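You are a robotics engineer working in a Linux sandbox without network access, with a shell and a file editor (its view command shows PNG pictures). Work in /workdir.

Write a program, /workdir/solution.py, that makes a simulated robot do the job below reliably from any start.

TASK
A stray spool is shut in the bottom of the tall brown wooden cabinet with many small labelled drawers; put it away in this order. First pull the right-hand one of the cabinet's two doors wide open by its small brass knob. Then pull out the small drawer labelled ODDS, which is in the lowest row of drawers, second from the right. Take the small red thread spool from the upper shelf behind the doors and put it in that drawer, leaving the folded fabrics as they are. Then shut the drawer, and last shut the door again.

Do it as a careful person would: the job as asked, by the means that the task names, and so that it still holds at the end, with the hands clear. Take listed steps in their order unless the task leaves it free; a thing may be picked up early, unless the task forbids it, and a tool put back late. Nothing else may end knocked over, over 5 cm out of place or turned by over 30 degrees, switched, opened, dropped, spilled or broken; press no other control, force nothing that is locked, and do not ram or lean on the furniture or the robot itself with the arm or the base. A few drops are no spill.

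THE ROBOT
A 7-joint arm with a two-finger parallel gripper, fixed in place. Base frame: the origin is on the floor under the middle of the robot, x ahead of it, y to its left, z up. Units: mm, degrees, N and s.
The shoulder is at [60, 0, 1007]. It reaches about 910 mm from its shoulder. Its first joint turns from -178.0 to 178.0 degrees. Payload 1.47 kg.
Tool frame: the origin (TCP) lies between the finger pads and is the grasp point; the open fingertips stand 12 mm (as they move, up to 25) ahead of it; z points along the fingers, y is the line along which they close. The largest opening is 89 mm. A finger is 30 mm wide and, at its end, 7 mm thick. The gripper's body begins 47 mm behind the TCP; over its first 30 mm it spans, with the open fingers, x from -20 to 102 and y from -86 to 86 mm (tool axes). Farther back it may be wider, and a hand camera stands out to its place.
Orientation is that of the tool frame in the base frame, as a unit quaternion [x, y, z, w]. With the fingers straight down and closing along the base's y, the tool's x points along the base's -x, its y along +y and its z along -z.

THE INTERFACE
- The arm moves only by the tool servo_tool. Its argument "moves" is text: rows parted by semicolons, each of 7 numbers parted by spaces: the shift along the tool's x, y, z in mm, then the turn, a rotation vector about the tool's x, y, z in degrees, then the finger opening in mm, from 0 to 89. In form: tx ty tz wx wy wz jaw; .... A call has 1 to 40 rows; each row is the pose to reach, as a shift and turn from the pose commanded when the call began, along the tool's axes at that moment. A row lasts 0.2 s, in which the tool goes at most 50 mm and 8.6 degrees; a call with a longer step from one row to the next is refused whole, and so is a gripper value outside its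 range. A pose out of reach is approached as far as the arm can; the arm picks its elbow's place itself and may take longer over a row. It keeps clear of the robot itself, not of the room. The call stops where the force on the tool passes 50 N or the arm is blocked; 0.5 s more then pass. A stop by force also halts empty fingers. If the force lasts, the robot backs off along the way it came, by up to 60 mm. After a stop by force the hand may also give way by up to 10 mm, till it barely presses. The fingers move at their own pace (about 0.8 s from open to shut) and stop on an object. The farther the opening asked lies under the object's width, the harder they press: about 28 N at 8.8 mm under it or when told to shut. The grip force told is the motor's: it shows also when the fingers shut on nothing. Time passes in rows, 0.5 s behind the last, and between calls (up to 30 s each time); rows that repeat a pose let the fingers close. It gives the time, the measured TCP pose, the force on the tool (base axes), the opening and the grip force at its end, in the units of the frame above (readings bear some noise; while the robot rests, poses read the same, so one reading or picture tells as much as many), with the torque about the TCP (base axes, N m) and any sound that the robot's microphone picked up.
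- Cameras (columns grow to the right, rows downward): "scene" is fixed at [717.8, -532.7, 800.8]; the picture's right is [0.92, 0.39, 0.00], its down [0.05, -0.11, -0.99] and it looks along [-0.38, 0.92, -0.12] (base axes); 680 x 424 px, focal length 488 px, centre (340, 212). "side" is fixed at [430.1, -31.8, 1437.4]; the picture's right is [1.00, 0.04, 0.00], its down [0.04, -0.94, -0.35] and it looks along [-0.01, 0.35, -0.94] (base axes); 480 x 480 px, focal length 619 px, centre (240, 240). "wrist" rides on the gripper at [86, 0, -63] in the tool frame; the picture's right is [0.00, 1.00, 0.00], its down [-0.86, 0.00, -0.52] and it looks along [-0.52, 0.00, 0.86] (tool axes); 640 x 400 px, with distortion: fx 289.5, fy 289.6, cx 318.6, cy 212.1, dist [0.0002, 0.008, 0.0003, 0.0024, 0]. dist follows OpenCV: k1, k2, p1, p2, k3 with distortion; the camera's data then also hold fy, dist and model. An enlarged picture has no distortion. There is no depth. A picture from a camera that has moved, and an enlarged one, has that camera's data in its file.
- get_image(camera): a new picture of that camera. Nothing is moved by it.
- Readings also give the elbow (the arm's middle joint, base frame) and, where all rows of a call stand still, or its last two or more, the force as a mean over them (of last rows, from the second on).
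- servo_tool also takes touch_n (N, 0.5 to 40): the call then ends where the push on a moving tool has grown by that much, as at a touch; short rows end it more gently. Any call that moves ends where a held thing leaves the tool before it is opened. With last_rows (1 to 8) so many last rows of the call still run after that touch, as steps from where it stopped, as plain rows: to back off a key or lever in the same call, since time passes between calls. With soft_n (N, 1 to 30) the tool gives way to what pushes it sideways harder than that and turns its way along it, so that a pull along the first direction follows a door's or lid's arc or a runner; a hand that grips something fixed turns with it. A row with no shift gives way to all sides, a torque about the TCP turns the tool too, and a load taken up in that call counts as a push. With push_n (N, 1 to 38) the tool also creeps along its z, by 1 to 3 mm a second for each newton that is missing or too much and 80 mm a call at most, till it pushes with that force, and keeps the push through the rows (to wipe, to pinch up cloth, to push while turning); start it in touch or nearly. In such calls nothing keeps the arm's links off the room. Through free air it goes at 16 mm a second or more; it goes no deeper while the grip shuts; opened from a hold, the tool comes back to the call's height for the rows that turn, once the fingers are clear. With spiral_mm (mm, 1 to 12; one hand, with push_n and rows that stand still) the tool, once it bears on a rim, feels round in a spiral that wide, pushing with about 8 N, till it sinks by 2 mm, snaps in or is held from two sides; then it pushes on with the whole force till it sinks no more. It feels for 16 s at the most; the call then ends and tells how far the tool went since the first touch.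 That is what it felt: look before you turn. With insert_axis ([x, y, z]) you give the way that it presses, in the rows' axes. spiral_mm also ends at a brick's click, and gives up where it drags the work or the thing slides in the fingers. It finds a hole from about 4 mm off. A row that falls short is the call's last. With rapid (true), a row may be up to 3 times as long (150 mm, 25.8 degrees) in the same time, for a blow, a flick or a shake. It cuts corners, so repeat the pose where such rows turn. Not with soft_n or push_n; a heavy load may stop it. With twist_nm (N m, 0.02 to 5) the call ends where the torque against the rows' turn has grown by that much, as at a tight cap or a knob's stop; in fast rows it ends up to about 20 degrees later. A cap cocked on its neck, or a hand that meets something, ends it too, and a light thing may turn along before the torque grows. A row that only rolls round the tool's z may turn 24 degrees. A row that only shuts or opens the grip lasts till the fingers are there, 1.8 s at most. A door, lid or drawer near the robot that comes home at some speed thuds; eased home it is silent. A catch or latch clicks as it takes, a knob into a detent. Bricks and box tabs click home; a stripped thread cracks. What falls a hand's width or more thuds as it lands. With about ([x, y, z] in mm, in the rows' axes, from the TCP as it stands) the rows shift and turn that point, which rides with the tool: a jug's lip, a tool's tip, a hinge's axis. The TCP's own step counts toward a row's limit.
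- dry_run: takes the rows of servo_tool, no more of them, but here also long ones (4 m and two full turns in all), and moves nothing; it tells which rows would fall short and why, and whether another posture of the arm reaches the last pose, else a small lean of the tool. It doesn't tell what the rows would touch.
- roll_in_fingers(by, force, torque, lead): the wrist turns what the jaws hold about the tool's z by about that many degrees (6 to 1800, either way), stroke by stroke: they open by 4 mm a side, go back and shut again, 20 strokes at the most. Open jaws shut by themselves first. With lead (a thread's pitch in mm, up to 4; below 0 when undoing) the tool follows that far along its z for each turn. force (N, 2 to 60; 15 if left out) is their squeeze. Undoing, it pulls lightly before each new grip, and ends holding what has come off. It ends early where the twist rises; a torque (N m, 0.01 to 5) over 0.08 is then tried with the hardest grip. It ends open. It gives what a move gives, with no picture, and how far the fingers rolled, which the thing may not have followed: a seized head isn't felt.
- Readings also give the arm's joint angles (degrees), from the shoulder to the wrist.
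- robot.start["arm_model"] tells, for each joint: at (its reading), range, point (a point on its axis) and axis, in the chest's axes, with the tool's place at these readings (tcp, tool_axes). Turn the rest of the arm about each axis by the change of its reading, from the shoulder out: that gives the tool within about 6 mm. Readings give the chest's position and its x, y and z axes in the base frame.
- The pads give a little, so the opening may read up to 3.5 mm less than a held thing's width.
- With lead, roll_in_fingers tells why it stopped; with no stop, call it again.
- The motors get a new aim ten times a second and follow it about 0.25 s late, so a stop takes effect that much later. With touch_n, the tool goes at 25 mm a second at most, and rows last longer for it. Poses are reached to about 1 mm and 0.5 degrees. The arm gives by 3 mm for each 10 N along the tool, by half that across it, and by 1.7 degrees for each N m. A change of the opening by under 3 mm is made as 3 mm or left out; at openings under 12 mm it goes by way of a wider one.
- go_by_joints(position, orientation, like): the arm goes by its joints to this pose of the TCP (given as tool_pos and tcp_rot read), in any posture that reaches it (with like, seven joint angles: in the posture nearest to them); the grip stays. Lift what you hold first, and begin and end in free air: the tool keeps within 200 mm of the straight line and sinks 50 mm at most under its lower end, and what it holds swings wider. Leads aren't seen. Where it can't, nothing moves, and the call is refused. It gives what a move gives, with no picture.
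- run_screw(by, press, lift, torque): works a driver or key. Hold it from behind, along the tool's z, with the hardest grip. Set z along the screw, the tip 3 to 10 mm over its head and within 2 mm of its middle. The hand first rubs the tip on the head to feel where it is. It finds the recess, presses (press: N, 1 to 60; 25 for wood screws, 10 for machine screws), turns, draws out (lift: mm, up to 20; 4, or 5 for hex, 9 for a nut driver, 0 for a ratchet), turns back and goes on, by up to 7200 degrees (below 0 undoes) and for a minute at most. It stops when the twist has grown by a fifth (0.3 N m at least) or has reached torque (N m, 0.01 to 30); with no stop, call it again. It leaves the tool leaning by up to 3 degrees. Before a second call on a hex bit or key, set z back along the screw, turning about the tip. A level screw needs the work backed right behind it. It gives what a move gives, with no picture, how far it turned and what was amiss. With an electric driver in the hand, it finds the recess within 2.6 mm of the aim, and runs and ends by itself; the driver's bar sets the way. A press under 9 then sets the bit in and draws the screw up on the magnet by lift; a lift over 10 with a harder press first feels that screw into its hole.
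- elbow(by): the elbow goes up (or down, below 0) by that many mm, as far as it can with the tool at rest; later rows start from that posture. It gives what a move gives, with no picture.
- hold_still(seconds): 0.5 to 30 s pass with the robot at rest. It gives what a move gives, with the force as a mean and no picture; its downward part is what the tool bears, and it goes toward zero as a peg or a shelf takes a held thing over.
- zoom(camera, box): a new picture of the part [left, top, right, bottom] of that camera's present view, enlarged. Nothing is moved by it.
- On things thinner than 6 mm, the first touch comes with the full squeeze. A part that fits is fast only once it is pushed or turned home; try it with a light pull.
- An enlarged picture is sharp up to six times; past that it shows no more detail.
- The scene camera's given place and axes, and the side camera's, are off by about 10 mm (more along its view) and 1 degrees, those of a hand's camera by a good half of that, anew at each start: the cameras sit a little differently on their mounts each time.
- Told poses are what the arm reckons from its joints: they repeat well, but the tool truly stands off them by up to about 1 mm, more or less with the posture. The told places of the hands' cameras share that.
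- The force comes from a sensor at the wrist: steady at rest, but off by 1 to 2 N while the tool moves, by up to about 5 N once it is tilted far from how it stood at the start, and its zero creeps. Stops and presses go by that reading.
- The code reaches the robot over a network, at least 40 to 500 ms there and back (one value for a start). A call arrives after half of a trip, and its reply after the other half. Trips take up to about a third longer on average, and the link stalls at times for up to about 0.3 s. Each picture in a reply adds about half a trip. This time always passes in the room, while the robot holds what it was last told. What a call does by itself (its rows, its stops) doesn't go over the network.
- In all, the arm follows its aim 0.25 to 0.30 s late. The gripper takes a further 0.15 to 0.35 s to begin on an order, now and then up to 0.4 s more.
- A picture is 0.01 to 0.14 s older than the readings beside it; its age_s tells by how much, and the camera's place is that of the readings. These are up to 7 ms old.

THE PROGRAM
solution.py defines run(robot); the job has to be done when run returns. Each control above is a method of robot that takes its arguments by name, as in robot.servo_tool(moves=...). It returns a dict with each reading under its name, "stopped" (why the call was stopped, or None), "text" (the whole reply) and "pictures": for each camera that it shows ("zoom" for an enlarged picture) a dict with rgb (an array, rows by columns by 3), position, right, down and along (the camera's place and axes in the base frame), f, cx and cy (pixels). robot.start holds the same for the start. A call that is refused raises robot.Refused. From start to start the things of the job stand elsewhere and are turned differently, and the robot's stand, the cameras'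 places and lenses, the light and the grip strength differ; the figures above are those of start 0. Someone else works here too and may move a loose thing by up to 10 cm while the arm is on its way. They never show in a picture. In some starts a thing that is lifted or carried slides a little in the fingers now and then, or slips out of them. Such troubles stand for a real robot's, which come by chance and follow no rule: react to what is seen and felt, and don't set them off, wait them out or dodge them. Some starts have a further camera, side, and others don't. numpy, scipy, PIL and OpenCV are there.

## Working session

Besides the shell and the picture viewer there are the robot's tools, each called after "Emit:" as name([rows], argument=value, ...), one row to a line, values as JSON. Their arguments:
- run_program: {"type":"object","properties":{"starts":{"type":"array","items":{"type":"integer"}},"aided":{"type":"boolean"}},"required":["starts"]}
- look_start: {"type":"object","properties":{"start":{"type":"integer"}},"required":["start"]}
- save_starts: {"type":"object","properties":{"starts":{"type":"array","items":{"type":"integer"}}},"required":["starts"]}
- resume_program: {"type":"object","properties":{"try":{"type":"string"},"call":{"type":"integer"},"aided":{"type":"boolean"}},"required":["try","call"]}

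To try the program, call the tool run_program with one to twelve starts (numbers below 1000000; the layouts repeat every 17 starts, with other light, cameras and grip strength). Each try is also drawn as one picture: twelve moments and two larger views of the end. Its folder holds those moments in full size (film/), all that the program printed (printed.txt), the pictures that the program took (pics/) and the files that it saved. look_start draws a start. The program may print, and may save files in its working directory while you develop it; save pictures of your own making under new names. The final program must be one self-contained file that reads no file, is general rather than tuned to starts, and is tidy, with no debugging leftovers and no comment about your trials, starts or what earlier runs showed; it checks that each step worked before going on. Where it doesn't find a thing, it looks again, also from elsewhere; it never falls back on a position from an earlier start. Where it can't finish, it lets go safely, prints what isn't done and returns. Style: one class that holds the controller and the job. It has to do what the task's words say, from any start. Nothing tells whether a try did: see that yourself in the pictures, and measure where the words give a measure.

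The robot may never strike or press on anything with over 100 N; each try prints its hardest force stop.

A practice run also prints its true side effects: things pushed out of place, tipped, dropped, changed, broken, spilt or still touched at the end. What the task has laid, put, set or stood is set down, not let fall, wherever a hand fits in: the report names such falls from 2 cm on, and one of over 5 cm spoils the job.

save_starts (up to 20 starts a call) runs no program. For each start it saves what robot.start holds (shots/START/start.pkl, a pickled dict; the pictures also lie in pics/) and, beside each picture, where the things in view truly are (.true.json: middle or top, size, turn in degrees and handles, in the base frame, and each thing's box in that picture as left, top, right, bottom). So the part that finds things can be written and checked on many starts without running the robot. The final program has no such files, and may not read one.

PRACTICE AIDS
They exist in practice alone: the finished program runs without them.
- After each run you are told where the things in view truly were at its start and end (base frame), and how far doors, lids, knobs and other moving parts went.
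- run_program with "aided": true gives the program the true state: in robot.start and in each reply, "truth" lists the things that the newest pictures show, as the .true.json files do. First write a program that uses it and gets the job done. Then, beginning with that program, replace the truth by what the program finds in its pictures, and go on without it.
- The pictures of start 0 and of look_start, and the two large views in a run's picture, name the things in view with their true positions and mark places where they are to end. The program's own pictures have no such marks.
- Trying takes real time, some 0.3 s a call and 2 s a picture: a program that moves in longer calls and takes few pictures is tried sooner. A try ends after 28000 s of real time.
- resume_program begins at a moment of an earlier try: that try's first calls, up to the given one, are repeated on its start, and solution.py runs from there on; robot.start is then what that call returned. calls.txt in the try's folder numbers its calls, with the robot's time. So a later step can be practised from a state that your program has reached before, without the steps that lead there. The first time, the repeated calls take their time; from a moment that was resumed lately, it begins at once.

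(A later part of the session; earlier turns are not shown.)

Emit:
run_program(starts=[204,205,206,207,208,209,210,211,212,213,214,215])

```text
start 204: the program ran to its end; ended at 224 s after 141 calls; force stops 0; side effects: none; picture: runs/025_start204/film.png
truly, at the start (base frame, mm): button cabinet right door middle [618.0, 335.0, 381.0], turned to 0.0 degrees (shut 0.0, open 100.0); odds drawer middle [646.0, 406.0, 728.0], slid to 0.0 (shut 0.0, open 144.0); thimbles drawer middle [646.0, 406.0, 898.0], slid to 0.0 (shut 0.0, open 144.0); tapes drawer middle [646.0, 406.0, 813.0], slid to 0.0 (shut 0.0, open 144.0); beige large button drawer middle [646.0, 406.0, 983.0], slid to 0.0 (shut 0.0, open 144.0); black large button drawer middle [561.0, 491.0, 898.0], slid to 0.0 (shut 0.0, open 144.0); snaps drawer middle [731.0, 321.0, 898.0], slid to 0.0 (shut 0.0, open 144.0); chalk drawer middle [561.0, 491.0, 813.0], slid to 0.0 (shut 0.0, open 144.0); tabs drawer middle [731.0, 321.0, 813.0], slid to 0.0 (shut 0.0, open 144.0); brown large button drawer middle [561.0, 491.0, 983.0], slid to 0.0 (shut 0.0, open 144.0); cream large button drawer middle [731.0, 321.0, 983.0], slid to 0.0 (shut 0.0, open 144.0); spares drawer middle [561.0, 491.0, 728.0], slid to 0.0 (shut 0.0, open 144.0); mends drawer middle [731.0, 321.0, 728.0], slid to 0.0 (shut 0.0, open 144.0); green large button drawer middle [646.0, 406.0, 1068.0], slid to 0.0 (shut 0.0, open 144.0); yellow large button drawer middle [561.0, 491.0, 1068.0], slid to 0.0 (shut 0.0, open 144.0); teal large button drawer middle [731.0, 321.0, 1068.0], slid to 0.0 (shut 0.0, open 144.0)
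truly, at the end (base frame, mm): button cabinet right door middle [618.0, 335.0, 381.0], turned to 0.0 degrees (shut 0.0, open 100.0); odds drawer middle [646.0, 406.0, 728.0], slid to 0.0 (shut 0.0, open 144.0); chalk drawer middle [561.0, 491.0, 813.0], slid to 0.0 (shut 0.0, open 144.0); black large button drawer middle [561.0, 491.0, 898.0], slid to 0.0 (shut 0.0, open 144.0); tapes drawer middle [646.0, 406.0, 813.0], slid to 0.0 (shut 0.0, open 144.0); thimbles drawer middle [646.0, 406.0, 898.0], slid to 0.0 (shut 0.0, open 144.0); spares drawer middle [561.0, 491.0, 728.0], slid to 0.0 (shut 0.0, open 144.0); brown large button drawer middle [561.0, 491.0, 983.0], slid to 0.0 (shut 0.0, open 144.0); blanks drawer middle [476.0, 576.0, 813.0], slid to 0.0 (shut 0.0, open 144.0); grey large button drawer middle [476.0, 576.0, 898.0], slid to 0.0 (shut 0.0, open 144.0); beige large button drawer middle [646.0, 406.0, 983.0], slid to 0.0 (shut 0.0, open 144.0); spools drawer middle [476.0, 576.0, 728.0], slid to 0.0 (shut 0.0, open 144.0); purple large button drawer middle [476.0, 576.0, 983.0], slid to 0.0 (shut 0.0, open 144.0); yellow large button drawer middle [561.0, 491.0, 1068.0], slid to 0.0 (shut 0.0, open 144.0); tabs drawer middle [731.0, 321.0, 813.0], slid to 0.0 (shut 0.0, open 144.0); snaps drawer middle [731.0, 321.0, 898.0], slid to 0.0 (shut 0.0, open 144.0)
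truly, parts that move: button cabinet right door turns from 0 (shut) to 100 (open) degrees: 0 at the start, 0 to 95.8 on the way, 0 at the end; odds drawer slides from 0 (shut) to 144 (open) mm: 0 at the start, 0 to 137.7 on the way, 0 at the end; thimbles drawer slides from 0 (shut) to 144 (open) mm: 0 at the start, 0 to 0 on the way, 0 at the end; tapes drawer slides from 0 (shut) to 144 (open) mm: 0 at the start, 0 to 0 on the way, 0 at the end; beige large button drawer slides from 0 (shut) to 144 (open) mm: 0 at the start, 0 to 0 on the way, 0 at the end; black large button drawer slides from 0 (shut) to 144 (open) mm: 0 at the start, 0 to 0 on the way, 0 at the end; snaps drawer slides from 0 (shut) to 144 (open) mm: 0 at the start, 0 to 0 on the way, 0 at the end; chalk drawer slides from 0 (shut) to 144 (open) mm: 0 at the start, 0 to 0 on the way, 0 at the end
The spool is in the drawer ODDS; the drawer and the door are shut.

start 205: the program ran to its end; ended at 153 s after 98 calls; force stops 0; side effects: none; picture: runs/025_start205/film.png
truly, at the start (base frame, mm): button cabinet right door middle [618.0, 335.0, 381.0], turned to 0.0 degrees (shut 0.0, open 100.0); odds drawer middle [646.0, 406.0, 728.0], slid to 0.0 (shut 0.0, open 144.0); thimbles drawer middle [646.0, 406.0, 898.0], slid to 0.0 (shut 0.0, open 144.0); beige large button drawer middle [646.0, 406.0, 983.0], slid to 0.0 (shut 0.0, open 144.0); tapes drawer middle [646.0, 406.0, 813.0], slid to 0.0 (shut 0.0, open 144.0); black large button drawer middle [561.0, 491.0, 898.0], slid to 0.0 (shut 0.0, open 144.0); brown large button drawer middle [561.0, 491.0, 983.0], slid to 0.0 (shut 0.0, open 144.0); chalk drawer middle [561.0, 491.0, 813.0], slid to 0.0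 (shut 0.0, open 144.0); snaps drawer middle [731.0, 321.0, 898.0], slid to 0.0 (shut 0.0, open 144.0); cream large button drawer middle [731.0, 321.0, 983.0], slid to 0.0 (shut 0.0, open 144.0); tabs drawer middle [731.0, 321.0, 813.0], slid to 0.0 (shut 0.0, open 144.0); green large button drawer middle [646.0, 406.0, 1068.0], slid to 0.0 (shut 0.0, open 144.0); yellow large button drawer middle [561.0, 491.0, 1068.0], slid to 0.0 (shut 0.0, open 144.0); spares drawer middle [561.0, 491.0, 728.0], slid to 0.0 (shut 0.0, open 144.0); grey large button drawer middle [476.0, 576.0, 898.0], slid to 0.0 (shut 0.0, open 144.0); teal large button drawer middle [731.0, 321.0, 1068.0], slid to 0.0 (shut 0.0, open 144.0)
truly, at the end (base frame, mm): button cabinet right door middle [617.0, 114.0, 381.0], turned to 95.7 degrees (shut 0.0, open 100.0); odds drawer middle [549.0, 309.0, 728.0], slid to 138.0 (shut 0.0, open 144.0); small plastic thread spool middle [613.0, 432.0, 395.0], turned 2.0 degrees; inside of the odds drawer top [566.0, 326.0, 709.0], turned -45.0 degrees; mends drawer middle [731.0, 321.0, 728.0], slid to 0.0 (shut 0.0, open 144.0); spares drawer middle [561.0, 491.0, 728.0], slid to 0.0 (shut 0.0, open 144.0); carded fat quarter middle [724.0, 433.0, 405.0], turned -46.0 degrees; tapes drawer middle [646.0, 406.0, 813.0], slid to 0.0 (shut 0.0, open 144.0); carded fat quarter middle [723.0, 432.0, 388.0], turned -46.0 degrees; tabs drawer middle [731.0, 321.0, 813.0], slid to 0.0 (shut 0.0, open 144.0); chalk drawer middle [561.0, 491.0, 813.0], slid to 0.0 (shut 0.0, open 144.0); carded fat quarter middle [603.0, 551.0, 405.0], turned -45.0 degrees; carded fat quarter middle [603.0, 551.0, 388.0], turned -45.0 degrees; button cabinet left door middle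 [405.0, 548.0, 381.0], turned to 0.0 degrees (shut 0.0, open 100.0); spools drawer middle [476.0, 576.0, 728.0], slid to 0.0 (shut 0.0, open 144.0); thimbles drawer middle [646.0, 406.0, 898.0], slid to 0.0 (shut 0.0, open 144.0)
truly, parts that move: button cabinet right door turns from 0 (shut) to 100 (open) degrees: 0 at the start, 0 to 95.8 on the way, 95.7 at the end; odds drawer slides from 0 (shut) to 144 (open) mm: 0 at the start, 0 to 138 on the way, 138 at the end; thimbles drawer slides from 0 (shut) to 144 (open) mm: 0 at the start, 0 to 0 on the way, 0 at the end; beige large button drawer slides from 0 (shut) to 144 (open) mm: 0 at the start, 0 to 0 on the way, 0 at the end; tapes drawer slides from 0 (shut) to 144 (open) mm: 0 at the start, 0 to 0 on the way, 0 at the end; black large button drawer slides from 0 (shut) to 144 (open) mm: 0 at the start, 0 to 0 on the way, 0 at the end; brown large button drawer slides from 0 (shut) to 144 (open) mm: 0 at the start, 0 to 0 on the way, 0 at the end; chalk drawer slides from 0 (shut) to 144 (open) mm: 0 at the start, 0 to 0 on the way, 0 at the end
Stopped, as the spool could not be brought to the drawer. Not done: put the spool in the drawer; shut the drawer; shut the door; stand clear and check that both are shut.

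start 206: the program ran to its end; ended at 235 s after 146 calls; force stops 0; side effects: none; picture: runs/025_start206/film.png
truly, at the start (base frame, mm): button cabinet right door middle [300.0, -583.0, 381.0], turned to 0.0 degrees (shut 0.0, open 100.0); odds drawer middle [371.0, -611.0, 728.0], slid to 0.0 (shut 0.0, open 144.0); black large button drawer middle [456.0, -526.0, 898.0], slid to 0.0 (shut 0.0, open 144.0); chalk drawer middle [456.0, -526.0, 813.0], slid to 0.0 (shut 0.0, open 144.0); grey large button drawer middle [540.0, -441.0, 898.0], slid to 0.0 (shut 0.0, open 144.0); blanks drawer middle [540.0, -441.0, 813.0], slid to 0.0 (shut 0.0, open 144.0); brown large button drawer middle [456.0, -526.0, 983.0], slid to 0.0 (shut 0.0, open 144.0); spares drawer middle [456.0, -526.0, 728.0], slid to 0.0 (shut 0.0, open 144.0); thimbles drawer middle [371.0, -611.0, 898.0], slid to 0.0 (shut 0.0, open 144.0); tapes drawer middle [371.0, -611.0, 813.0], slid to 0.0 (shut 0.0, open 144.0); purple large button drawer middle [540.0, -441.0, 983.0], slid to 0.0 (shut 0.0, open 144.0); spools drawer middle [540.0, -441.0, 728.0], slid to 0.0 (shut 0.0, open 144.0); beige large button drawer middle [371.0, -611.0, 983.0], slid to 0.0 (shut 0.0, open 144.0); yellow large button drawer middle [456.0, -526.0, 1068.0], slid to 0.0 (shut 0.0, open 144.0); white large button drawer middle [625.0, -356.0, 898.0], slid to 0.0 (shut 0.0, open 144.0); bobbins drawer middle [625.0, -356.0, 813.0], slid to 0.0 (shut 0.0, open 144.0)
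truly, at the end (base frame, mm): button cabinet right door middle [300.0, -583.0, 381.0], turned to -0.0 degrees (shut 0.0, open 100.0); odds drawer middle [371.0, -611.0, 728.0], slid to -0.0 (shut 0.0, open 144.0); chalk drawer middle [456.0, -526.0, 813.0], slid to 0.0 (shut 0.0, open 144.0); black large button drawer middle [456.0, -526.0, 898.0], slid to 0.0 (shut 0.0, open 144.0); tapes drawer middle [371.0, -611.0, 813.0], slid to 0.0 (shut 0.0, open 144.0); thimbles drawer middle [371.0, -611.0, 898.0], slid to 0.0 (shut 0.0, open 144.0); spares drawer middle [456.0, -526.0, 728.0], slid to 0.0 (shut 0.0, open 144.0); brown large button drawer middle [456.0, -526.0, 983.0], slid to 0.0 (shut 0.0, open 144.0); blanks drawer middle [540.0, -441.0, 813.0], slid to 0.0 (shut 0.0, open 144.0); grey large button drawer middle [540.0, -441.0, 898.0], slid to 0.0 (shut 0.0, open 144.0); beige large button drawer middle [371.0, -611.0, 983.0], slid to 0.0 (shut 0.0, open 144.0); spools drawer middle [540.0, -441.0, 728.0], slid to 0.0 (shut 0.0, open 144.0); purple large button drawer middle [540.0, -441.0, 983.0], slid to 0.0 (shut 0.0, open 144.0); yellow large button drawer middle [456.0, -526.0, 1068.0], slid to 0.0 (shut 0.0, open 144.0); tabs drawer middle [286.0, -696.0, 813.0], slid to 0.0 (shut 0.0, open 144.0); snaps drawer middle [286.0, -696.0, 898.0], slid to 0.0 (shut 0.0, open 144.0)
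truly, parts that move: button cabinet right door turns from 0 (shut) to 100 (open) degrees: 0 at the start, 0 to 95.7 on the way, -0 at the end; odds drawer slides from 0 (shut) to 144 (open) mm: 0 at the start, 0 to 137.9 on the way, -0 at the end; black large button drawer slides from 0 (shut) to 144 (open) mm: 0 at the start, 0 to 0 on the way, 0 at the end; chalk drawer slides from 0 (shut) to 144 (open) mm: 0 at the start, 0 to 0 on the way, 0 at the end; grey large button drawer slides from 0 (shut) to 144 (open) mm: 0 at the start, 0 to 0 on the way, 0 at the end; blanks drawer slides from 0 (shut) to 144 (open) mm: 0 at the start, 0 to 0 on the way, 0 at the end; brown large button drawer slides from 0 (shut) to 144 (open) mm: 0 at the start, 0 to 0 on the way, 0 at the end; spares drawer slides from 0 (shut) to 144 (open) mm: 0 at the start, 0 to 0 on the way, 0 at the end
The spool is in the drawer ODDS; the drawer and the door are shut.

start 207: the program ran to its end; ended at 271 s after 157 calls; force stops 0; side effects: none; picture: runs/025_start207/film.png
truly, at the start (base frame, mm): button cabinet right door middle [618.0, 265.0, 381.0], turned to 0.0 degrees (shut 0.0, open 100.0); odds drawer middle [646.0, 336.0, 728.0], slid to 0.0 (shut 0.0, open 144.0)
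truly, at the end (base frame, mm): button cabinet right door middle [618.0, 265.0, 381.0], turned to -0.0 degrees (shut 0.0, open 100.0); odds drawer middle [646.0, 336.0, 728.0], slid to 0.0 (shut 0.0, open 144.0); chalk drawer middle [561.0, 420.0, 813.0], slid to 0.0 (shut 0.0, open 144.0); black large button drawer middle [561.0, 420.0, 898.0], slid to 0.0 (shut 0.0, open 144.0); tapes drawer middle [646.0, 336.0, 813.0], slid to 0.0 (shut 0.0, open 144.0); thimbles drawer middle [646.0, 336.0, 898.0], slid to 0.0 (shut 0.0, open 144.0); spares drawer middle [561.0, 420.0, 728.0], slid to 0.0 (shut 0.0, open 144.0); brown large button drawer middle [561.0, 420.0, 983.0], slid to 0.0 (shut 0.0, open 144.0); blanks drawer middle [477.0, 505.0, 813.0], slid to 0.0 (shut 0.0, open 144.0); grey large button drawer middle [477.0, 505.0, 898.0], slid to 0.0 (shut 0.0, open 144.0); beige large button drawer middle [646.0, 336.0, 983.0], slid to 0.0 (shut 0.0, open 144.0); spools drawer middle [477.0, 505.0, 728.0], slid to 0.0 (shut 0.0, open 144.0); purple large button drawer middle [477.0, 505.0, 983.0], slid to 0.0 (shut 0.0, open 144.0); yellow large button drawer middle [561.0, 420.0, 1068.0], slid to 0.0 (shut 0.0, open 144.0); tabs drawer middle [731.0, 251.0, 813.0], slid to 0.0 (shut 0.0, open 144.0); snaps drawer middle [731.0, 251.0, 898.0], slid to 0.0 (shut 0.0, open 144.0)
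truly, parts that move: button cabinet right door turns from 0 (shut) to 100 (open) degrees: 0 at the start, 0 to 95.3 on the way, -0 at the end; odds drawer slides from 0 (shut) to 144 (open) mm: 0 at the start, 0 to 137.4 on the way, 0 at the end; cream large button drawer slides from 0 (shut) to 144 (open) mm: 0 at the start, 0 to 0 on the way, 0 at the end; snaps drawer slides from 0 (shut) to 144 (open) mm: 0 at the start, 0 to 0 on the way, 0 at the end; tabs drawer slides from 0 (shut) to 144 (open) mm: 0 at the start, 0 to 0 on the way, 0 at the end; beige large button drawer slides from 0 (shut) to 144 (open) mm: 0 at the start, 0 to 0 on the way, 0 at the end; thimbles drawer slides from 0 (shut) to 144 (open) mm: 0 at the start, 0 to 0 on the way, 0 at the end; mends drawer slides from 0 (shut) to 144 (open) mm: 0 at the start, 0 to 0 on the way, 0 at the end
The spool is in the drawer ODDS; the drawer and the door are shut.

start 208: the program ran to its end; ended at 296 s after 168 calls; force stops 0; side effects: none; picture: runs/025_start208/film.png
truly, at the start (base frame, mm): button cabinet right door middle [618.0, 335.0, 381.0], turned to 0.0 degrees (shut 0.0, open 100.0); odds drawer middle [646.0, 406.0, 728.0], slid to 0.0 (shut 0.0, open 144.0); grey large button drawer middle [476.0, 576.0, 898.0], slid to 0.0 (shut 0.0, open 144.0); black large button drawer middle [561.0, 491.0, 898.0], slid to 0.0 (shut 0.0, open 144.0); purple large button drawer middle [476.0, 576.0, 983.0], slid to 0.0 (shut 0.0, open 144.0); brown large button drawer middle [561.0, 491.0, 983.0], slid to 0.0 (shut 0.0, open 144.0); blanks drawer middle [476.0, 576.0, 813.0], slid to 0.0 (shut 0.0, open 144.0); chalk drawer middle [561.0, 491.0, 813.0],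 slid to 0.0 (shut 0.0, open 144.0); orange large button drawer middle [476.0, 576.0, 1068.0], slid to 0.0 (shut 0.0, open 144.0); yellow large button drawer middle [561.0, 491.0, 1068.0], slid to 0.0 (shut 0.0, open 144.0); white large button drawer middle [392.0, 661.0, 898.0], slid to 0.0 (shut 0.0, open 144.0); thimbles drawer middle [646.0, 406.0, 898.0], slid to 0.0 (shut 0.0, open 144.0); blue large button drawer middle [392.0, 661.0, 983.0], slid to 0.0 (shut 0.0, open 144.0); beige large button drawer middle [646.0, 406.0, 983.0], slid to 0.0 (shut 0.0, open 144.0); spools drawer middle [476.0, 576.0, 728.0], slid to 0.0 (shut 0.0, open 144.0); spares drawer middle [561.0, 491.0, 728.0], slid to 0.0 (shut 0.0, open 144.0)
truly, at the end (base frame, mm): button cabinet right door middle [618.0, 335.0, 381.0], turned to 0.0 degrees (shut 0.0, open 100.0); odds drawer middle [646.0, 406.0, 728.0], slid to 0.0 (shut 0.0, open 144.0); chalk drawer middle [561.0, 491.0, 813.0], slid to 0.0 (shut 0.0, open 144.0); black large button drawer middle [561.0, 491.0, 898.0], slid to 0.0 (shut 0.0, open 144.0); tapes drawer middle [646.0, 406.0, 813.0], slid to 0.0 (shut 0.0, open 144.0); thimbles drawer middle [646.0, 406.0, 898.0], slid to 0.0 (shut 0.0, open 144.0); spares drawer middle [561.0, 491.0, 728.0], slid to 0.0 (shut 0.0, open 144.0); brown large button drawer middle [561.0, 491.0, 983.0], slid to 0.0 (shut 0.0, open 144.0); blanks drawer middle [476.0, 576.0, 813.0], slid to 0.0 (shut 0.0, open 144.0); grey large button drawer middle [476.0, 576.0, 898.0], slid to 0.0 (shut 0.0, open 144.0); beige large button drawer middle [646.0, 406.0, 983.0], slid to 0.0 (shut 0.0, open 144.0); spools drawer middle [476.0, 576.0, 728.0], slid to 0.0 (shut 0.0, open 144.0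); purple large button drawer middle [476.0, 576.0, 983.0], slid to 0.0 (shut 0.0, open 144.0); yellow large button drawer middle [561.0, 491.0, 1068.0], slid to 0.0 (shut 0.0, open 144.0); tabs drawer middle [731.0, 321.0, 813.0], slid to 0.0 (shut 0.0, open 144.0); snaps drawer middle [731.0, 321.0, 898.0], slid to 0.0 (shut 0.0, open 144.0)
truly, parts that move: button cabinet right door turns from 0 (shut) to 100 (open) degrees: 0 at the start, 0 to 95.3 on the way, 0 at the end; odds drawer slides from 0 (shut) to 144 (open) mm: 0 at the start, 0 to 137.8 on the way, 0 at the end; grey large button drawer slides from 0 (shut) to 144 (open) mm: 0 at the start, 0 to 0 on the way, 0 at the end; black large button drawer slides from 0 (shut) to 144 (open) mm: 0 at the start, 0 to 0 on the way, 0 at the end; purple large button drawer slides from 0 (shut) to 144 (open) mm: 0 at the start, 0 to 0 on the way, 0 at the end; brown large button drawer slides from 0 (shut) to 144 (open) mm: 0 at the start, 0 to 0 on the way, 0 at the end; blanks drawer slides from 0 (shut) to 144 (open) mm: 0 at the start, 0 to 0 on the way, 0 at the end; chalk drawer slides from 0 (shut) to 144 (open) mm: 0 at the start, 0 to 0 on the way, 0 at the end
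The spool is in the drawer ODDS; the drawer and the door are shut.

start 209: the program ran to its end; ended at 239 s after 159 calls; force stops 0; side effects: none; picture: runs/025_start209/film.png
truly, at the start (base frame, mm): button cabinet right door middle [653.0, 300.0, 381.0], turned to 0.0 degrees (shut 0.0, open 100.0); odds drawer middle [682.0, 371.0, 728.0], slid to 0.0 (shut 0.0, open 144.0); black large button drawer middle [597.0, 456.0, 898.0], slid to 0.0 (shut 0.0, open 144.0); brown large button drawer middle [597.0, 456.0, 983.0], slid to 0.0 (shut 0.0, open 144.0); thimbles drawer middle [682.0, 371.0, 898.0], slid to 0.0 (shut 0.0, open 144.0); chalk drawer middle [597.0, 456.0, 813.0], slid to 0.0 (shut 0.0, open 144.0); beige large button drawer middle [682.0, 371.0, 983.0], slid to 0.0 (shut 0.0, open 144.0); tapes drawer middle [682.0, 371.0, 813.0], slid to 0.0 (shut 0.0, open 144.0); grey large button drawer middle [512.0, 541.0, 898.0], slid to 0.0 (shut 0.0, open 144.0); yellow large button drawer middle [597.0, 456.0, 1068.0], slid to 0.0 (shut 0.0, open 144.0); purple large button drawer middle [512.0, 541.0, 983.0], slid to 0.0 (shut 0.0, open 144.0); green large button drawer middle [682.0, 371.0, 1068.0], slid to 0.0 (shut 0.0, open 144.0); blanks drawer middle [512.0, 541.0, 813.0], slid to 0.0 (shut 0.0, open 144.0); spares drawer middle [597.0, 456.0, 728.0], slid to 0.0 (shut 0.0, open 144.0); snaps drawer middle [767.0, 286.0, 898.0], slid to 0.0 (shut 0.0, open 144.0); orange large button drawer middle [512.0, 541.0, 1068.0], slid to 0.0 (shut 0.0, open 144.0)
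truly, at the end (base frame, mm): button cabinet right door middle [653.0, 300.0, 381.0], turned to 0.1 degrees (shut 0.0, open 100.0); odds drawer middle [682.0, 371.0, 728.0], slid to 0.0 (shut 0.0, open 144.0); chalk drawer middle [597.0, 456.0, 813.0], slid to 0.0 (shut 0.0, open 144.0); black large button drawer middle [597.0, 456.0, 898.0], slid to 0.0 (shut 0.0, open 144.0); tapes drawer middle [682.0, 371.0, 813.0], slid to 0.0 (shut 0.0, open 144.0); thimbles drawer middle [682.0, 371.0, 898.0], slid to 0.0 (shut 0.0, open 144.0); spares drawer middle [597.0, 456.0, 728.0], slid to 0.0 (shut 0.0, open 144.0); brown large button drawer middle [597.0, 456.0, 983.0], slid to 0.0 (shut 0.0, open 144.0); blanks drawer middle [512.0, 541.0, 813.0], slid to 0.0 (shut 0.0, open 144.0); grey large button drawer middle [512.0, 541.0, 898.0], slid to 0.0 (shut 0.0, open 144.0); beige large button drawer middle [682.0, 371.0, 983.0], slid to 0.0 (shut 0.0, open 144.0); spools drawer middle [512.0, 541.0, 728.0], slid to 0.0 (shut 0.0, open 144.0); purple large button drawer middle [512.0, 541.0, 983.0], slid to 0.0 (shut 0.0, open 144.0); yellow large button drawer middle [597.0, 456.0, 1068.0], slid to 0.0 (shut 0.0, open 144.0); tabs drawer middle [767.0, 286.0, 813.0], slid to 0.0 (shut 0.0, open 144.0); snaps drawer middle [767.0, 286.0, 898.0], slid to 0.0 (shut 0.0, open 144.0)
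truly, parts that move: button cabinet right door turns from 0 (shut) to 100 (open) degrees: 0 at the start, 0 to 96 on the way, 0.1 at the end; odds drawer slides from 0 (shut) to 144 (open) mm: 0 at the start, 0 to 137.9 on the way, 0 at the end; black large button drawer slides from 0 (shut) to 144 (open) mm: 0 at the start, 0 to 0 on the way, 0 at the end; brown large button drawer slides from 0 (shut) to 144 (open) mm: 0 at the start, 0 to 0 on the way, 0 at the end; thimbles drawer slides from 0 (shut) to 144 (open) mm: 0 at the start, 0 to 0 on the way, 0 at the end; chalk drawer slides from 0 (shut) to 144 (open) mm: 0 at the start, 0 to 0 on the way, 0 at the end; beige large button drawer slides from 0 (shut) to 144 (open) mm: 0 at the start, 0 to 0 on the way, 0 at the end; tapes drawer slides from 0 (shut) to 144 (open) mm: 0 at the start, 0 to 0 on the way, 0 at the end
The spool is in the drawer ODDS; the drawer and the door are shut.

start 210: the program ran to its end; ended at 217 s after 142 calls; force stops 0; side effects: none; picture: runs/025_start210/film.png
truly, at the start (base frame, mm): button cabinet right door middle [674.0, 100.0, 381.0], turned to 0.0 degrees (shut 0.0, open 100.0); odds drawer middle [744.0, 130.0, 728.0], slid to 0.0 (shut 0.0, open 144.0); purple large button drawer middle [744.0, 370.0, 983.0], slid to 0.0 (shut 0.0, open 144.0); grey large button drawer middle [744.0, 370.0, 898.0], slid to 0.0 (shut 0.0, open 144.0); brown large button drawer middle [744.0, 250.0, 983.0], slid to 0.0 (shut 0.0, open 144.0); black large button drawer middle [744.0, 250.0, 898.0], slid to 0.0 (shut 0.0, open 144.0); blanks drawer middle [744.0, 370.0, 813.0], slid to 0.0 (shut 0.0, open 144.0); yellow large button drawer middle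 [744.0, 250.0, 1068.0], slid to 0.0 (shut 0.0, open 144.0); chalk drawer middle [744.0, 250.0, 813.0], slid to 0.0 (shut 0.0, open 144.0); bobbins drawer middle [744.0, 490.0, 813.0], slid to 0.0 (shut 0.0, open 144.0); beige large button drawer middle [744.0, 130.0, 983.0], slid to 0.0 (shut 0.0, open 144.0); spools drawer middle [744.0, 370.0, 728.0], slid to 0.0 (shut 0.0, open 144.0); thimbles drawer middle [744.0, 130.0, 898.0], slid to 0.0 (shut 0.0, open 144.0); green large button drawer middle [744.0, 130.0, 1068.0], slid to 0.0 (shut 0.0, open 144.0); spares drawer middle [744.0, 250.0, 728.0], slid to 0.0 (shut 0.0, open 144.0); tapes drawer middle [744.0, 130.0, 813.0], slid to 0.0 (shut 0.0, open 144.0)
truly, at the end (base frame, mm): button cabinet right door middle [674.0, 100.0, 381.0], turned to 0.0 degrees (shut 0.0, open 100.0); odds drawer middle [744.0, 130.0, 728.0], slid to -0.0 (shut 0.0, open 144.0); chalk drawer middle [744.0, 250.0, 813.0], slid to 0.0 (shut 0.0, open 144.0); black large button drawer middle [744.0, 250.0, 898.0], slid to 0.0 (shut 0.0, open 144.0); tapes drawer middle [744.0, 130.0, 813.0], slid to 0.0 (shut 0.0, open 144.0); thimbles drawer middle [744.0, 130.0, 898.0], slid to 0.0 (shut 0.0, open 144.0); spares drawer middle [744.0, 250.0, 728.0], slid to 0.0 (shut 0.0, open 144.0); brown large button drawer middle [744.0, 250.0, 983.0], slid to 0.0 (shut 0.0, open 144.0); blanks drawer middle [744.0, 370.0, 813.0], slid to 0.0 (shut 0.0, open 144.0); grey large button drawer middle [744.0, 370.0, 898.0], slid to 0.0 (shut 0.0, open 144.0); beige large button drawer middle [744.0, 130.0, 983.0], slid to 0.0 (shut 0.0, open 144.0); spools drawer middle [744.0, 370.0, 728.0], slid to 0.0 (shut 0.0, open 144.0); purple large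 button drawer middle [744.0, 370.0, 983.0], slid to 0.0 (shut 0.0, open 144.0); yellow large button drawer middle [744.0, 250.0, 1068.0], slid to 0.0 (shut 0.0, open 144.0); tabs drawer middle [744.0, 10.0, 813.0], slid to 0.0 (shut 0.0, open 144.0); snaps drawer middle [744.0, 10.0, 898.0], slid to 0.0 (shut 0.0, open 144.0)
truly, parts that move: button cabinet right door turns from 0 (shut) to 100 (open) degrees: 0 at the start, 0 to 96.1 on the way, 0 at the end; odds drawer slides from 0 (shut) to 144 (open) mm: 0 at the start, 0 to 138.8 on the way, -0 at the end; purple large button drawer slides from 0 (shut) to 144 (open) mm: 0 at the start, 0 to 0 on the way, 0 at the end; grey large button drawer slides from 0 (shut) to 144 (open) mm: 0 at the start, 0 to 0 on the way, 0 at the end; brown large button drawer slides from 0 (shut) to 144 (open) mm: 0 at the start, 0 to 0 on the way, 0 at the end; black large button drawer slides from 0 (shut) to 144 (open) mm: 0 at the start, 0 to 0 on the way, 0 at the end; blanks drawer slides from 0 (shut) to 144 (open) mm: 0 at the start, 0 to 0 on the way, 0 at the end; yellow large button drawer slides from 0 (shut) to 144 (open) mm: 0 at the start, 0 to 0 on the way, 0 at the end
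The spool is in the drawer ODDS; the drawer and the door are shut.

start 211: the program ran to its end; ended at 226 s after 157 calls; force stops 0; side effects: none; picture: runs/025_start211/film.png
truly, at the start (base frame, mm): button cabinet right door middle [583.0, 300.0, 381.0], turned to 0.0 degrees (shut 0.0, open 100.0); odds drawer middle [611.0, 371.0, 728.0], slid to 0.0 (shut 0.0, open 144.0); grey large button drawer middle [441.0, 541.0, 898.0], slid to 0.0 (shut 0.0, open 144.0); blanks drawer middle [441.0, 541.0, 813.0], slid to 0.0 (shut 0.0, open 144.0); purple large button drawer middle [441.0, 541.0, 983.0], slid to 0.0 (shut 0.0, open 144.0); black large button drawer middle [526.0, 456.0, 898.0], slid to 0.0 (shut 0.0, open 144.0); white large button drawer middle [356.0, 625.0, 898.0], slid to 0.0 (shut 0.0, open 144.0); chalk drawer middle [526.0, 456.0, 813.0], slid to 0.0 (shut 0.0, open 144.0); bobbins drawer middle [356.0, 625.0, 813.0], slid to 0.0 (shut 0.0, open 144.0); brown large button drawer middle [526.0, 456.0, 983.0], slid to 0.0 (shut 0.0, open 144.0); spools drawer middle [441.0, 541.0, 728.0], slid to 0.0 (shut 0.0, open 144.0); blue large button drawer middle [356.0, 625.0, 983.0], slid to 0.0 (shut 0.0, open 144.0); orange large button drawer middle [441.0, 541.0, 1068.0], slid to 0.0 (shut 0.0, open 144.0); spares drawer middle [526.0, 456.0, 728.0], slid to 0.0 (shut 0.0, open 144.0); floss drawer middle [356.0, 625.0, 728.0], slid to 0.0 (shut 0.0, open 144.0); yellow large button drawer middle [526.0, 456.0, 1068.0], slid to 0.0 (shut 0.0, open 144.0)
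truly, at the end (base frame, mm): button cabinet right door middle [583.0, 300.0, 381.0], turned to -0.0 degrees (shut 0.0, open 100.0); odds drawer middle [611.0, 371.0, 728.0], slid to -0.0 (shut 0.0, open 144.0); chalk drawer middle [526.0, 456.0, 813.0], slid to 0.0 (shut 0.0, open 144.0); black large button drawer middle [526.0, 456.0, 898.0], slid to 0.0 (shut 0.0, open 144.0); tapes drawer middle [611.0, 371.0, 813.0], slid to 0.0 (shut 0.0, open 144.0); thimbles drawer middle [611.0, 371.0, 898.0], slid to 0.0 (shut 0.0, open 144.0); spares drawer middle [526.0, 456.0, 728.0], slid to 0.0 (shut 0.0, open 144.0); brown large button drawer middle [526.0, 456.0, 983.0], slid to 0.0 (shut 0.0, open 144.0); blanks drawer middle [441.0, 541.0, 813.0], slid to 0.0 (shut 0.0, open 144.0); grey large button drawer middle [441.0, 541.0, 898.0], slid to 0.0 (shut 0.0, open 144.0); beige large button drawer middle [611.0, 371.0, 983.0], slid to 0.0 (shut 0.0, open 144.0); spools drawer middle [441.0, 541.0, 728.0], slid to 0.0 (shut 0.0, open 144.0); purple large button drawer middle [441.0, 541.0, 983.0], slid to 0.0 (shut 0.0, open 144.0); yellow large button drawer middle [526.0, 456.0, 1068.0], slid to 0.0 (shut 0.0, open 144.0); tabs drawer middle [696.0, 286.0, 813.0], slid to 0.0 (shut 0.0, open 144.0); snaps drawer middle [696.0, 286.0, 898.0], slid to 0.0 (shut 0.0, open 144.0)
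truly, parts that move: button cabinet right door turns from 0 (shut) to 100 (open) degrees: 0 at the start, 0 to 95.5 on the way, -0 at the end; odds drawer slides from 0 (shut) to 144 (open) mm: 0 at the start, 0 to 137.6 on the way, -0 at the end; grey large button drawer slides from 0 (shut) to 144 (open) mm: 0 at the start, 0 to 0 on the way, 0 at the end; blanks drawer slides from 0 (shut) to 144 (open) mm: 0 at the start, 0 to 0 on the way, 0 at the end; purple large button drawer slides from 0 (shut) to 144 (open) mm: 0 at the start, 0 to 0 on the way, 0 at the end; black large button drawer slides from 0 (shut) to 144 (open) mm: 0 at the start, 0 to 0 on the way, 0 at the end; white large button drawer slides from 0 (shut) to 144 (open) mm: 0 at the start, 0 to 0 on the way, 0 at the end; chalk drawer slides from 0 (shut) to 144 (open) mm: 0 at the start, 0 to 0 on the way, 0 at the end
The spool is in the drawer ODDS; the drawer and the door are shut.

start 212: the program ran to its end; ended at 251 s after 169 calls; force stops 0; side effects: none; picture: runs/025_start212/film.png
truly, at the start (base frame, mm): button cabinet right door middle [547.0, 406.0, 381.0], turned to 0.0 degrees (shut 0.0, open 100.0); odds drawer middle [576.0, 477.0, 728.0], slid to 0.0 (shut 0.0, open 144.0); black large button drawer middle [491.0, 562.0, 898.0], slid to 0.0 (shut 0.0, open 144.0); brown large button drawer middle [491.0, 562.0, 983.0], slid to 0.0 (shut 0.0, open 144.0); grey large button drawer middle [406.0, 647.0, 898.0], slid to 0.0 (shut 0.0, open 144.0); chalk drawer middle [491.0, 562.0, 813.0], slid to 0.0 (shut 0.0, open 144.0); purple large button drawer middle [406.0, 647.0, 983.0], slid to 0.0 (shut 0.0, open 144.0); thimbles drawer middle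 [576.0, 477.0, 898.0], slid to 0.0 (shut 0.0, open 144.0); beige large button drawer middle [576.0, 477.0, 983.0], slid to 0.0 (shut 0.0, open 144.0); blanks drawer middle [406.0, 647.0, 813.0], slid to 0.0 (shut 0.0, open 144.0); tapes drawer middle [576.0, 477.0, 813.0], slid to 0.0 (shut 0.0, open 144.0); spares drawer middle [491.0, 562.0, 728.0], slid to 0.0 (shut 0.0, open 144.0); spools drawer middle [406.0, 647.0, 728.0], slid to 0.0 (shut 0.0, open 144.0); white large button drawer middle [321.0, 731.0, 898.0], slid to 0.0 (shut 0.0, open 144.0); blue large button drawer middle [321.0, 731.0, 983.0], slid to 0.0 (shut 0.0, open 144.0); bobbins drawer middle [321.0, 731.0, 813.0], slid to 0.0 (shut 0.0, open 144.0)
truly, at the end (base frame, mm): button cabinet right door middle [547.0, 406.0, 381.0], turned to 0.1 degrees (shut 0.0, open 100.0); odds drawer middle [576.0, 477.0, 728.0], slid to 0.0 (shut 0.0, open 144.0); chalk drawer middle [491.0, 562.0, 813.0], slid to 0.0 (shut 0.0, open 144.0); black large button drawer middle [491.0, 562.0, 898.0], slid to 0.0 (shut 0.0, open 144.0); tapes drawer middle [576.0, 477.0, 813.0], slid to 0.0 (shut 0.0, open 144.0); thimbles drawer middle [576.0, 477.0, 898.0], slid to 0.0 (shut 0.0, open 144.0); spares drawer middle [491.0, 562.0, 728.0], slid to 0.0 (shut 0.0, open 144.0); brown large button drawer middle [491.0, 562.0, 983.0], slid to 0.0 (shut 0.0, open 144.0); blanks drawer middle [406.0, 647.0, 813.0], slid to 0.0 (shut 0.0, open 144.0); grey large button drawer middle [406.0, 647.0, 898.0], slid to 0.0 (shut 0.0, open 144.0); beige large button drawer middle [576.0, 477.0, 983.0], slid to 0.0 (shut 0.0, open 144.0); spools drawer middle [406.0, 647.0, 728.0], slid to 0.0 (shut 0.0, open 144.0); purple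 large button drawer middle [406.0, 647.0, 983.0], slid to 0.0 (shut 0.0, open 144.0); tabs drawer middle [660.0, 392.0, 813.0], slid to 0.0 (shut 0.0, open 144.0); snaps drawer middle [660.0, 392.0, 898.0], slid to 0.0 (shut 0.0, open 144.0); mends drawer middle [660.0, 392.0, 728.0], slid to 0.0 (shut 0.0, open 144.0)
truly, parts that move: button cabinet right door turns from 0 (shut) to 100 (open) degrees: 0 at the start, 0 to 97.3 on the way, 0.1 at the end; odds drawer slides from 0 (shut) to 144 (open) mm: 0 at the start, 0 to 138.5 on the way, 0 at the end; black large button drawer slides from 0 (shut) to 144 (open) mm: 0 at the start, 0 to 0 on the way, 0 at the end; brown large button drawer slides from 0 (shut) to 144 (open) mm: 0 at the start, 0 to 0 on the way, 0 at the end; grey large button drawer slides from 0 (shut) to 144 (open) mm: 0 at the start, 0 to 0 on the way, 0 at the end; chalk drawer slides from 0 (shut) to 144 (open) mm: 0 at the start, 0 to 0 on the way, 0 at the end; purple large button drawer slides from 0 (shut) to 144 (open) mm: 0 at the start, 0 to 0 on the way, 0 at the end; thimbles drawer slides from 0 (shut) to 144 (open) mm: 0 at the start, 0 to 0 on the way, 0 at the end
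The spool is in the drawer ODDS; the drawer and the door are shut.

start 213: the program ran to its end; ended at 202 s after 142 calls; force stops 0; side effects: none; picture: runs/025_start213/film.png
truly, at the start (base frame, mm): button cabinet right door middle [674.0, 200.0, 381.0], turned to 0.0 degrees (shut 0.0, open 100.0); odds drawer middle [744.0, 230.0, 728.0], slid to 0.0 (shut 0.0, open 144.0); snaps drawer middle [744.0, 110.0, 898.0], slid to 0.0 (shut 0.0, open 144.0)
truly, at the end (base frame, mm): button cabinet right door middle [674.0, 200.0, 381.0], turned to 0.1 degrees (shut 0.0, open 100.0); odds drawer middle [744.0, 230.0, 728.0], slid to 0.0 (shut 0.0, open 144.0); chalk drawer middle [744.0, 350.0, 813.0], slid to 0.0 (shut 0.0, open 144.0); black large button drawer middle [744.0, 350.0, 898.0], slid to 0.0 (shut 0.0, open 144.0); tapes drawer middle [744.0, 230.0, 813.0], slid to 0.0 (shut 0.0, open 144.0); thimbles drawer middle [744.0, 230.0, 898.0], slid to 0.0 (shut 0.0, open 144.0); spares drawer middle [744.0, 350.0, 728.0], slid to 0.0 (shut 0.0, open 144.0); brown large button drawer middle [744.0, 350.0, 983.0], slid to 0.0 (shut 0.0, open 144.0); blanks drawer middle [744.0, 470.0, 813.0], slid to 0.0 (shut 0.0, open 144.0); grey large button drawer middle [744.0, 470.0, 898.0], slid to 0.0 (shut 0.0, open 144.0); beige large button drawer middle [744.0, 230.0, 983.0], slid to 0.0 (shut 0.0, open 144.0); spools drawer middle [744.0, 470.0, 728.0], slid to 0.0 (shut 0.0, open 144.0); purple large button drawer middle [744.0, 470.0, 983.0], slid to 0.0 (shut 0.0, open 144.0); yellow large button drawer middle [744.0, 350.0, 1068.0], slid to 0.0 (shut 0.0, open 144.0); tabs drawer middle [744.0, 110.0, 813.0], slid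 to 0.0 (shut 0.0, open 144.0); snaps drawer middle [744.0, 110.0, 898.0], slid to 0.0 (shut 0.0, open 144.0)
truly, parts that move: button cabinet right door turns from 0 (shut) to 100 (open) degrees: 0 at the start, 0 to 95.9 on the way, 0.1 at the end; odds drawer slides from 0 (shut) to 144 (open) mm: 0 at the start, 0 to 137.8 on the way, 0 at the end; snaps drawer slides from 0 (shut) to 144 (open) mm: 0 at the start, 0 to 0 on the way, 0 at the end; tabs drawer slides from 0 (shut) to 144 (open) mm: 0 at the start, 0 to 0 on the way, 0 at the end; cream large button drawer slides from 0 (shut) to 144 (open) mm: 0 at the start, 0 to 0 on the way, 0 at the end; mends drawer slides from 0 (shut) to 144 (open) mm: 0 at the start, 0 to 0 on the way, 0 at the end; teal large button drawer slides from 0 (shut) to 144 (open) mm: 0 at the start, 0 to 0 on the way, 0 at the end; thimbles drawer slides from 0 (shut) to 144 (open) mm: 0 at the start, 0 to 0 on the way, 0 at the end
The spool is in the drawer ODDS; the drawer and the door are shut.

start 214: the program ran to its end; ended at 240 s after 155 calls; force stops 0; side effects: none; picture: runs/025_start214/film.png
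truly, at the start (base frame, mm): button cabinet right door middle [583.0, 371.0, 381.0], turned to 0.0 degrees (shut 0.0, open 100.0); odds drawer middle [611.0, 442.0, 728.0], slid to 0.0 (shut 0.0, open 144.0); thimbles drawer middle [611.0, 442.0, 898.0], slid to 0.0 (shut 0.0, open 144.0); beige large button drawer middle [611.0, 442.0, 983.0], slid to 0.0 (shut 0.0, open 144.0); snaps drawer middle [696.0, 357.0, 898.0], slid to 0.0 (shut 0.0, open 144.0); cream large button drawer middle [696.0, 357.0, 983.0], slid to 0.0 (shut 0.0, open 144.0); tapes drawer middle [611.0, 442.0, 813.0], slid to 0.0 (shut 0.0, open 144.0); tabs drawer middle [696.0, 357.0, 813.0], slid to 0.0 (shut 0.0, open 144.0); green large button drawer middle [611.0, 442.0, 1068.0], slid to 0.0 (shut 0.0, open 144.0); black large button drawer middle [526.0, 526.0, 898.0], slid to 0.0 (shut 0.0, open 144.0); brown large button drawer middle [526.0, 526.0, 983.0], slid to 0.0 (shut 0.0, open 144.0); chalk drawer middle [526.0, 526.0, 813.0], slid to 0.0 (shut 0.0, open 144.0); yellow large button drawer middle [526.0, 526.0, 1068.0], slid to 0.0 (shut 0.0, open 144.0); mends drawer middle [696.0, 357.0, 728.0], slid to 0.0 (shut 0.0, open 144.0); spares drawer middle [526.0, 526.0, 728.0], slid to 0.0 (shut 0.0, open 144.0)
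truly, at the end (base frame, mm): button cabinet right door middle [583.0, 371.0, 381.0], turned to -0.0 degrees (shut 0.0, open 100.0); odds drawer middle [611.0, 442.0, 728.0], slid to -0.0 (shut 0.0, open 144.0); chalk drawer middle [526.0, 526.0, 813.0], slid to 0.0 (shut 0.0, open 144.0); black large button drawer middle [526.0, 526.0, 898.0], slid to 0.0 (shut 0.0, open 144.0); tapes drawer middle [611.0, 442.0, 813.0], slid to 0.0 (shut 0.0, open 144.0); thimbles drawer middle [611.0, 442.0, 898.0], slid to 0.0 (shut 0.0, open 144.0); spares drawer middle [526.0, 526.0, 728.0], slid to 0.0 (shut 0.0, open 144.0); brown large button drawer middle [526.0, 526.0, 983.0], slid to 0.0 (shut 0.0, open 144.0); blanks drawer middle [441.0, 611.0, 813.0], slid to 0.0 (shut 0.0, open 144.0); grey large button drawer middle [441.0, 611.0, 898.0], slid to 0.0 (shut 0.0, open 144.0); beige large button drawer middle [611.0, 442.0, 983.0], slid to 0.0 (shut 0.0, open 144.0); spools drawer middle [441.0, 611.0, 728.0], slid to 0.0 (shut 0.0, open 144.0); purple large button drawer middle [441.0, 611.0, 983.0], slid to 0.0 (shut 0.0, open 144.0); yellow large button drawer middle [526.0, 526.0, 1068.0], slid to 0.0 (shut 0.0, open 144.0); tabs drawer middle [696.0, 357.0, 813.0], slid to 0.0 (shut 0.0, open 144.0); snaps drawer middle [696.0, 357.0, 898.0], slid to 0.0 (shut 0.0, open 144.0)
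truly, parts that move: button cabinet right door turns from 0 (shut) to 100 (open) degrees: 0 at the start, 0 to 96.9 on the way, -0 at the end; odds drawer slides from 0 (shut) to 144 (open) mm: 0 at the start, 0 to 138.7 on the way, -0 at the end; thimbles drawer slides from 0 (shut) to 144 (open) mm: 0 at the start, 0 to 0 on the way, 0 at the end; beige large button drawer slides from 0 (shut) to 144 (open) mm: 0 at the start, 0 to 0 on the way, 0 at the end; snaps drawer slides from 0 (shut) to 144 (open) mm: 0 at the start, 0 to 0 on the way, 0 at the end; cream large button drawer slides from 0 (shut) to 144 (open) mm: 0 at the start, 0 to 0 on the way, 0 at the end; tapes drawer slides from 0 (shut) to 144 (open) mm: 0 at the start, 0 to 0 on the way, 0 at the end; tabs drawer slides from 0 (shut) to 144 (open) mm: 0 at the start, 0 to 0 on the way, 0 at the end
The spool is in the drawer ODDS; the drawer and the door are shut.

start 215: the program ran to its end; ended at 227 s after 143 calls; force stops 0; side effects: none; picture: runs/025_start215/film.png
truly, at the start (base frame, mm): button cabinet right door middle [653.0, 300.0, 381.0], turned to 0.0 degrees (shut 0.0, open 100.0); odds drawer middle [682.0, 371.0, 728.0], slid to 0.0 (shut 0.0, open 144.0); snaps drawer middle [767.0, 286.0, 898.0], slid to 0.0 (shut 0.0, open 144.0); tabs drawer middle [767.0, 286.0, 813.0], slid to 0.0 (shut 0.0, open 144.0); cream large button drawer middle [767.0, 286.0, 983.0], slid to 0.0 (shut 0.0, open 144.0); mends drawer middle [767.0, 286.0, 728.0], slid to 0.0 (shut 0.0, open 144.0); thimbles drawer middle [682.0, 371.0, 898.0], slid to 0.0 (shut 0.0, open 144.0); tapes drawer middle [682.0, 371.0, 813.0], slid to 0.0 (shut 0.0, open 144.0);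 teal large button drawer middle [767.0, 286.0, 1068.0], slid to 0.0 (shut 0.0, open 144.0); beige large button drawer middle [682.0, 371.0, 983.0], slid to 0.0 (shut 0.0, open 144.0)
truly, at the end (base frame, mm): button cabinet right door middle [653.0, 300.0, 381.0], turned to -0.0 degrees (shut 0.0, open 100.0); odds drawer middle [682.0, 371.0, 728.0], slid to 0.1 (shut 0.0, open 144.0); chalk drawer middle [597.0, 456.0, 813.0], slid to 0.0 (shut 0.0, open 144.0); black large button drawer middle [597.0, 456.0, 898.0], slid to 0.0 (shut 0.0, open 144.0); tapes drawer middle [682.0, 371.0, 813.0], slid to 0.0 (shut 0.0, open 144.0); thimbles drawer middle [682.0, 371.0, 898.0], slid to 0.0 (shut 0.0, open 144.0); spares drawer middle [597.0, 456.0, 728.0], slid to 0.0 (shut 0.0, open 144.0); brown large button drawer middle [597.0, 456.0, 983.0], slid to 0.0 (shut 0.0, open 144.0); blanks drawer middle [512.0, 540.0, 813.0], slid to 0.0 (shut 0.0, open 144.0); grey large button drawer middle [512.0, 540.0, 898.0], slid to 0.0 (shut 0.0, open 144.0); beige large button drawer middle [682.0, 371.0, 983.0], slid to 0.0 (shut 0.0, open 144.0); spools drawer middle [512.0, 540.0, 728.0], slid to 0.0 (shut 0.0, open 144.0); purple large button drawer middle [512.0, 540.0, 983.0], slid to 0.0 (shut 0.0, open 144.0); yellow large button drawer middle [597.0, 456.0, 1068.0], slid to 0.0 (shut 0.0, open 144.0); tabs drawer middle [767.0, 286.0, 813.0], slid to 0.0 (shut 0.0, open 144.0); snaps drawer middle [767.0, 286.0, 898.0], slid to 0.0 (shut 0.0, open 144.0)
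truly, parts that move: button cabinet right door turns from 0 (shut) to 100 (open) degrees: 0 at the start, 0 to 95.1 on the way, -0 at the end; odds drawer slides from 0 (shut) to 144 (open) mm: 0 at the start, 0 to 137.9 on the way, 0.1 at the end; snaps drawer slides from 0 (shut) to 144 (open) mm: 0 at the start, 0 to 0 on the way, 0 at the end; tabs drawer slides from 0 (shut) to 144 (open) mm: 0 at the start, 0 to 0 on the way, 0 at the end; cream large button drawer slides from 0 (shut) to 144 (open) mm: 0 at the start, 0 to 0 on the way, 0 at the end; mends drawer slides from 0 (shut) to 144 (open) mm: 0 at the start, 0 to 0 on the way, 0 at the end; thimbles drawer slides from 0 (shut) to 144 (open) mm: 0 at the start, 0 to 0 on the way, 0 at the end; tapes drawer slides from 0 (shut) to 144 (open) mm: 0 at the start, 0 to 0 on the way, 0 at the end
The spool is in the drawer ODDS; the drawer and the door are shut.
```

```bash
cd /workdir; ls runs/025_start205/pics | grep png; cut -c1-260 runs/025_start205/calls.txt | sed -n '58,99p'; cat mont.py
```

```text
000_scene.png
000_side.png
000_wrist.png
007_wrist.png
015_wrist.png
026_wrist.png
045_wrist.png
061_wrist.png
074_wrist.png
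085_wrist.png
092_wrist.png
097_wrist.png
108_wrist.png
110_wrist.png
113_wrist.png
115_wrist.png
117_wrist.png
119_wrist.png
122_wrist.png
58 92.2 s go_by_joints
59 92.6 s get_image
60 94.5 s servo_tool
61 96.5 s servo_tool
62 98.6 s servo_tool
63 100.9 s servo_tool
64 103.2 s servo_tool
65 105.0 s servo_tool
66 106.7 s servo_tool
67 107.1 s get_image
68 109.2 s go_by_joints
69 110.5 s go_by_joints
70 111.8 s go_by_joints
71 113.2 s go_by_joints
72 114.5 s go_by_joints
73 114.9 s get_image
74 118.2 s go_by_joints
75 119.6 s go_by_joints
76 121.1 s go_by_joints
77 121.5 s get_image
78 123.8 s servo_tool
79 127.1 s servo_tool
80 129.4 s servo_tool
81 131.8 s servo_tool
82 133.9 s servo_tool
83 135.4 s go_by_joints
84 136.8 s go_by_joints
85 138.2 s go_by_joints
86 138.5 s get_image
87 140.5 s go_by_joints
88 140.9 s get_image
89 142.8 s go_by_joints
90 143.2 s get_image
91 145.2 s go_by_joints
92 145.5 s get_image
93 147.5 s go_by_joints
94 147.8 s get_image
95 149.8 s go_by_joints
96 150.2 s get_image
97 152.2 s go_by_joints
98 152.6 s get_image
import sys,cv2,numpy as np,glob
# usage: mont.py cols width files...
cols=int(sys.argv[1]); w=int(sys.argv[2]); fs=[f for a in sys.argv[3:] for f in sorted(glob.glob(a))]
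h=int(w*0.625); out=np.zeros((h*((len(fs)+cols-1)//cols),w*cols,3),np.uint8)
for i,f in enumerate(fs):
    im=cv2.imread(f); k=min(w/im.shape[1],h/im.shape[0]); im=cv2.resize(im,None,fx=k,fy=k,interpolation=cv2.INTER_AREA)[:h,:w]
    cv2.putText(im,f.split('/')[1][:12]+' '+f.split('/')[-1][:-4] if '/' in f else f,(3,12),0,.4,(0,255,255))
    out[(i//cols)*h:(i//cols)*h+im.shape[0],(i%cols)*w:(i%cols)*w+im.shape[1]]=im
cv2.imwrite('v.png',out)
```

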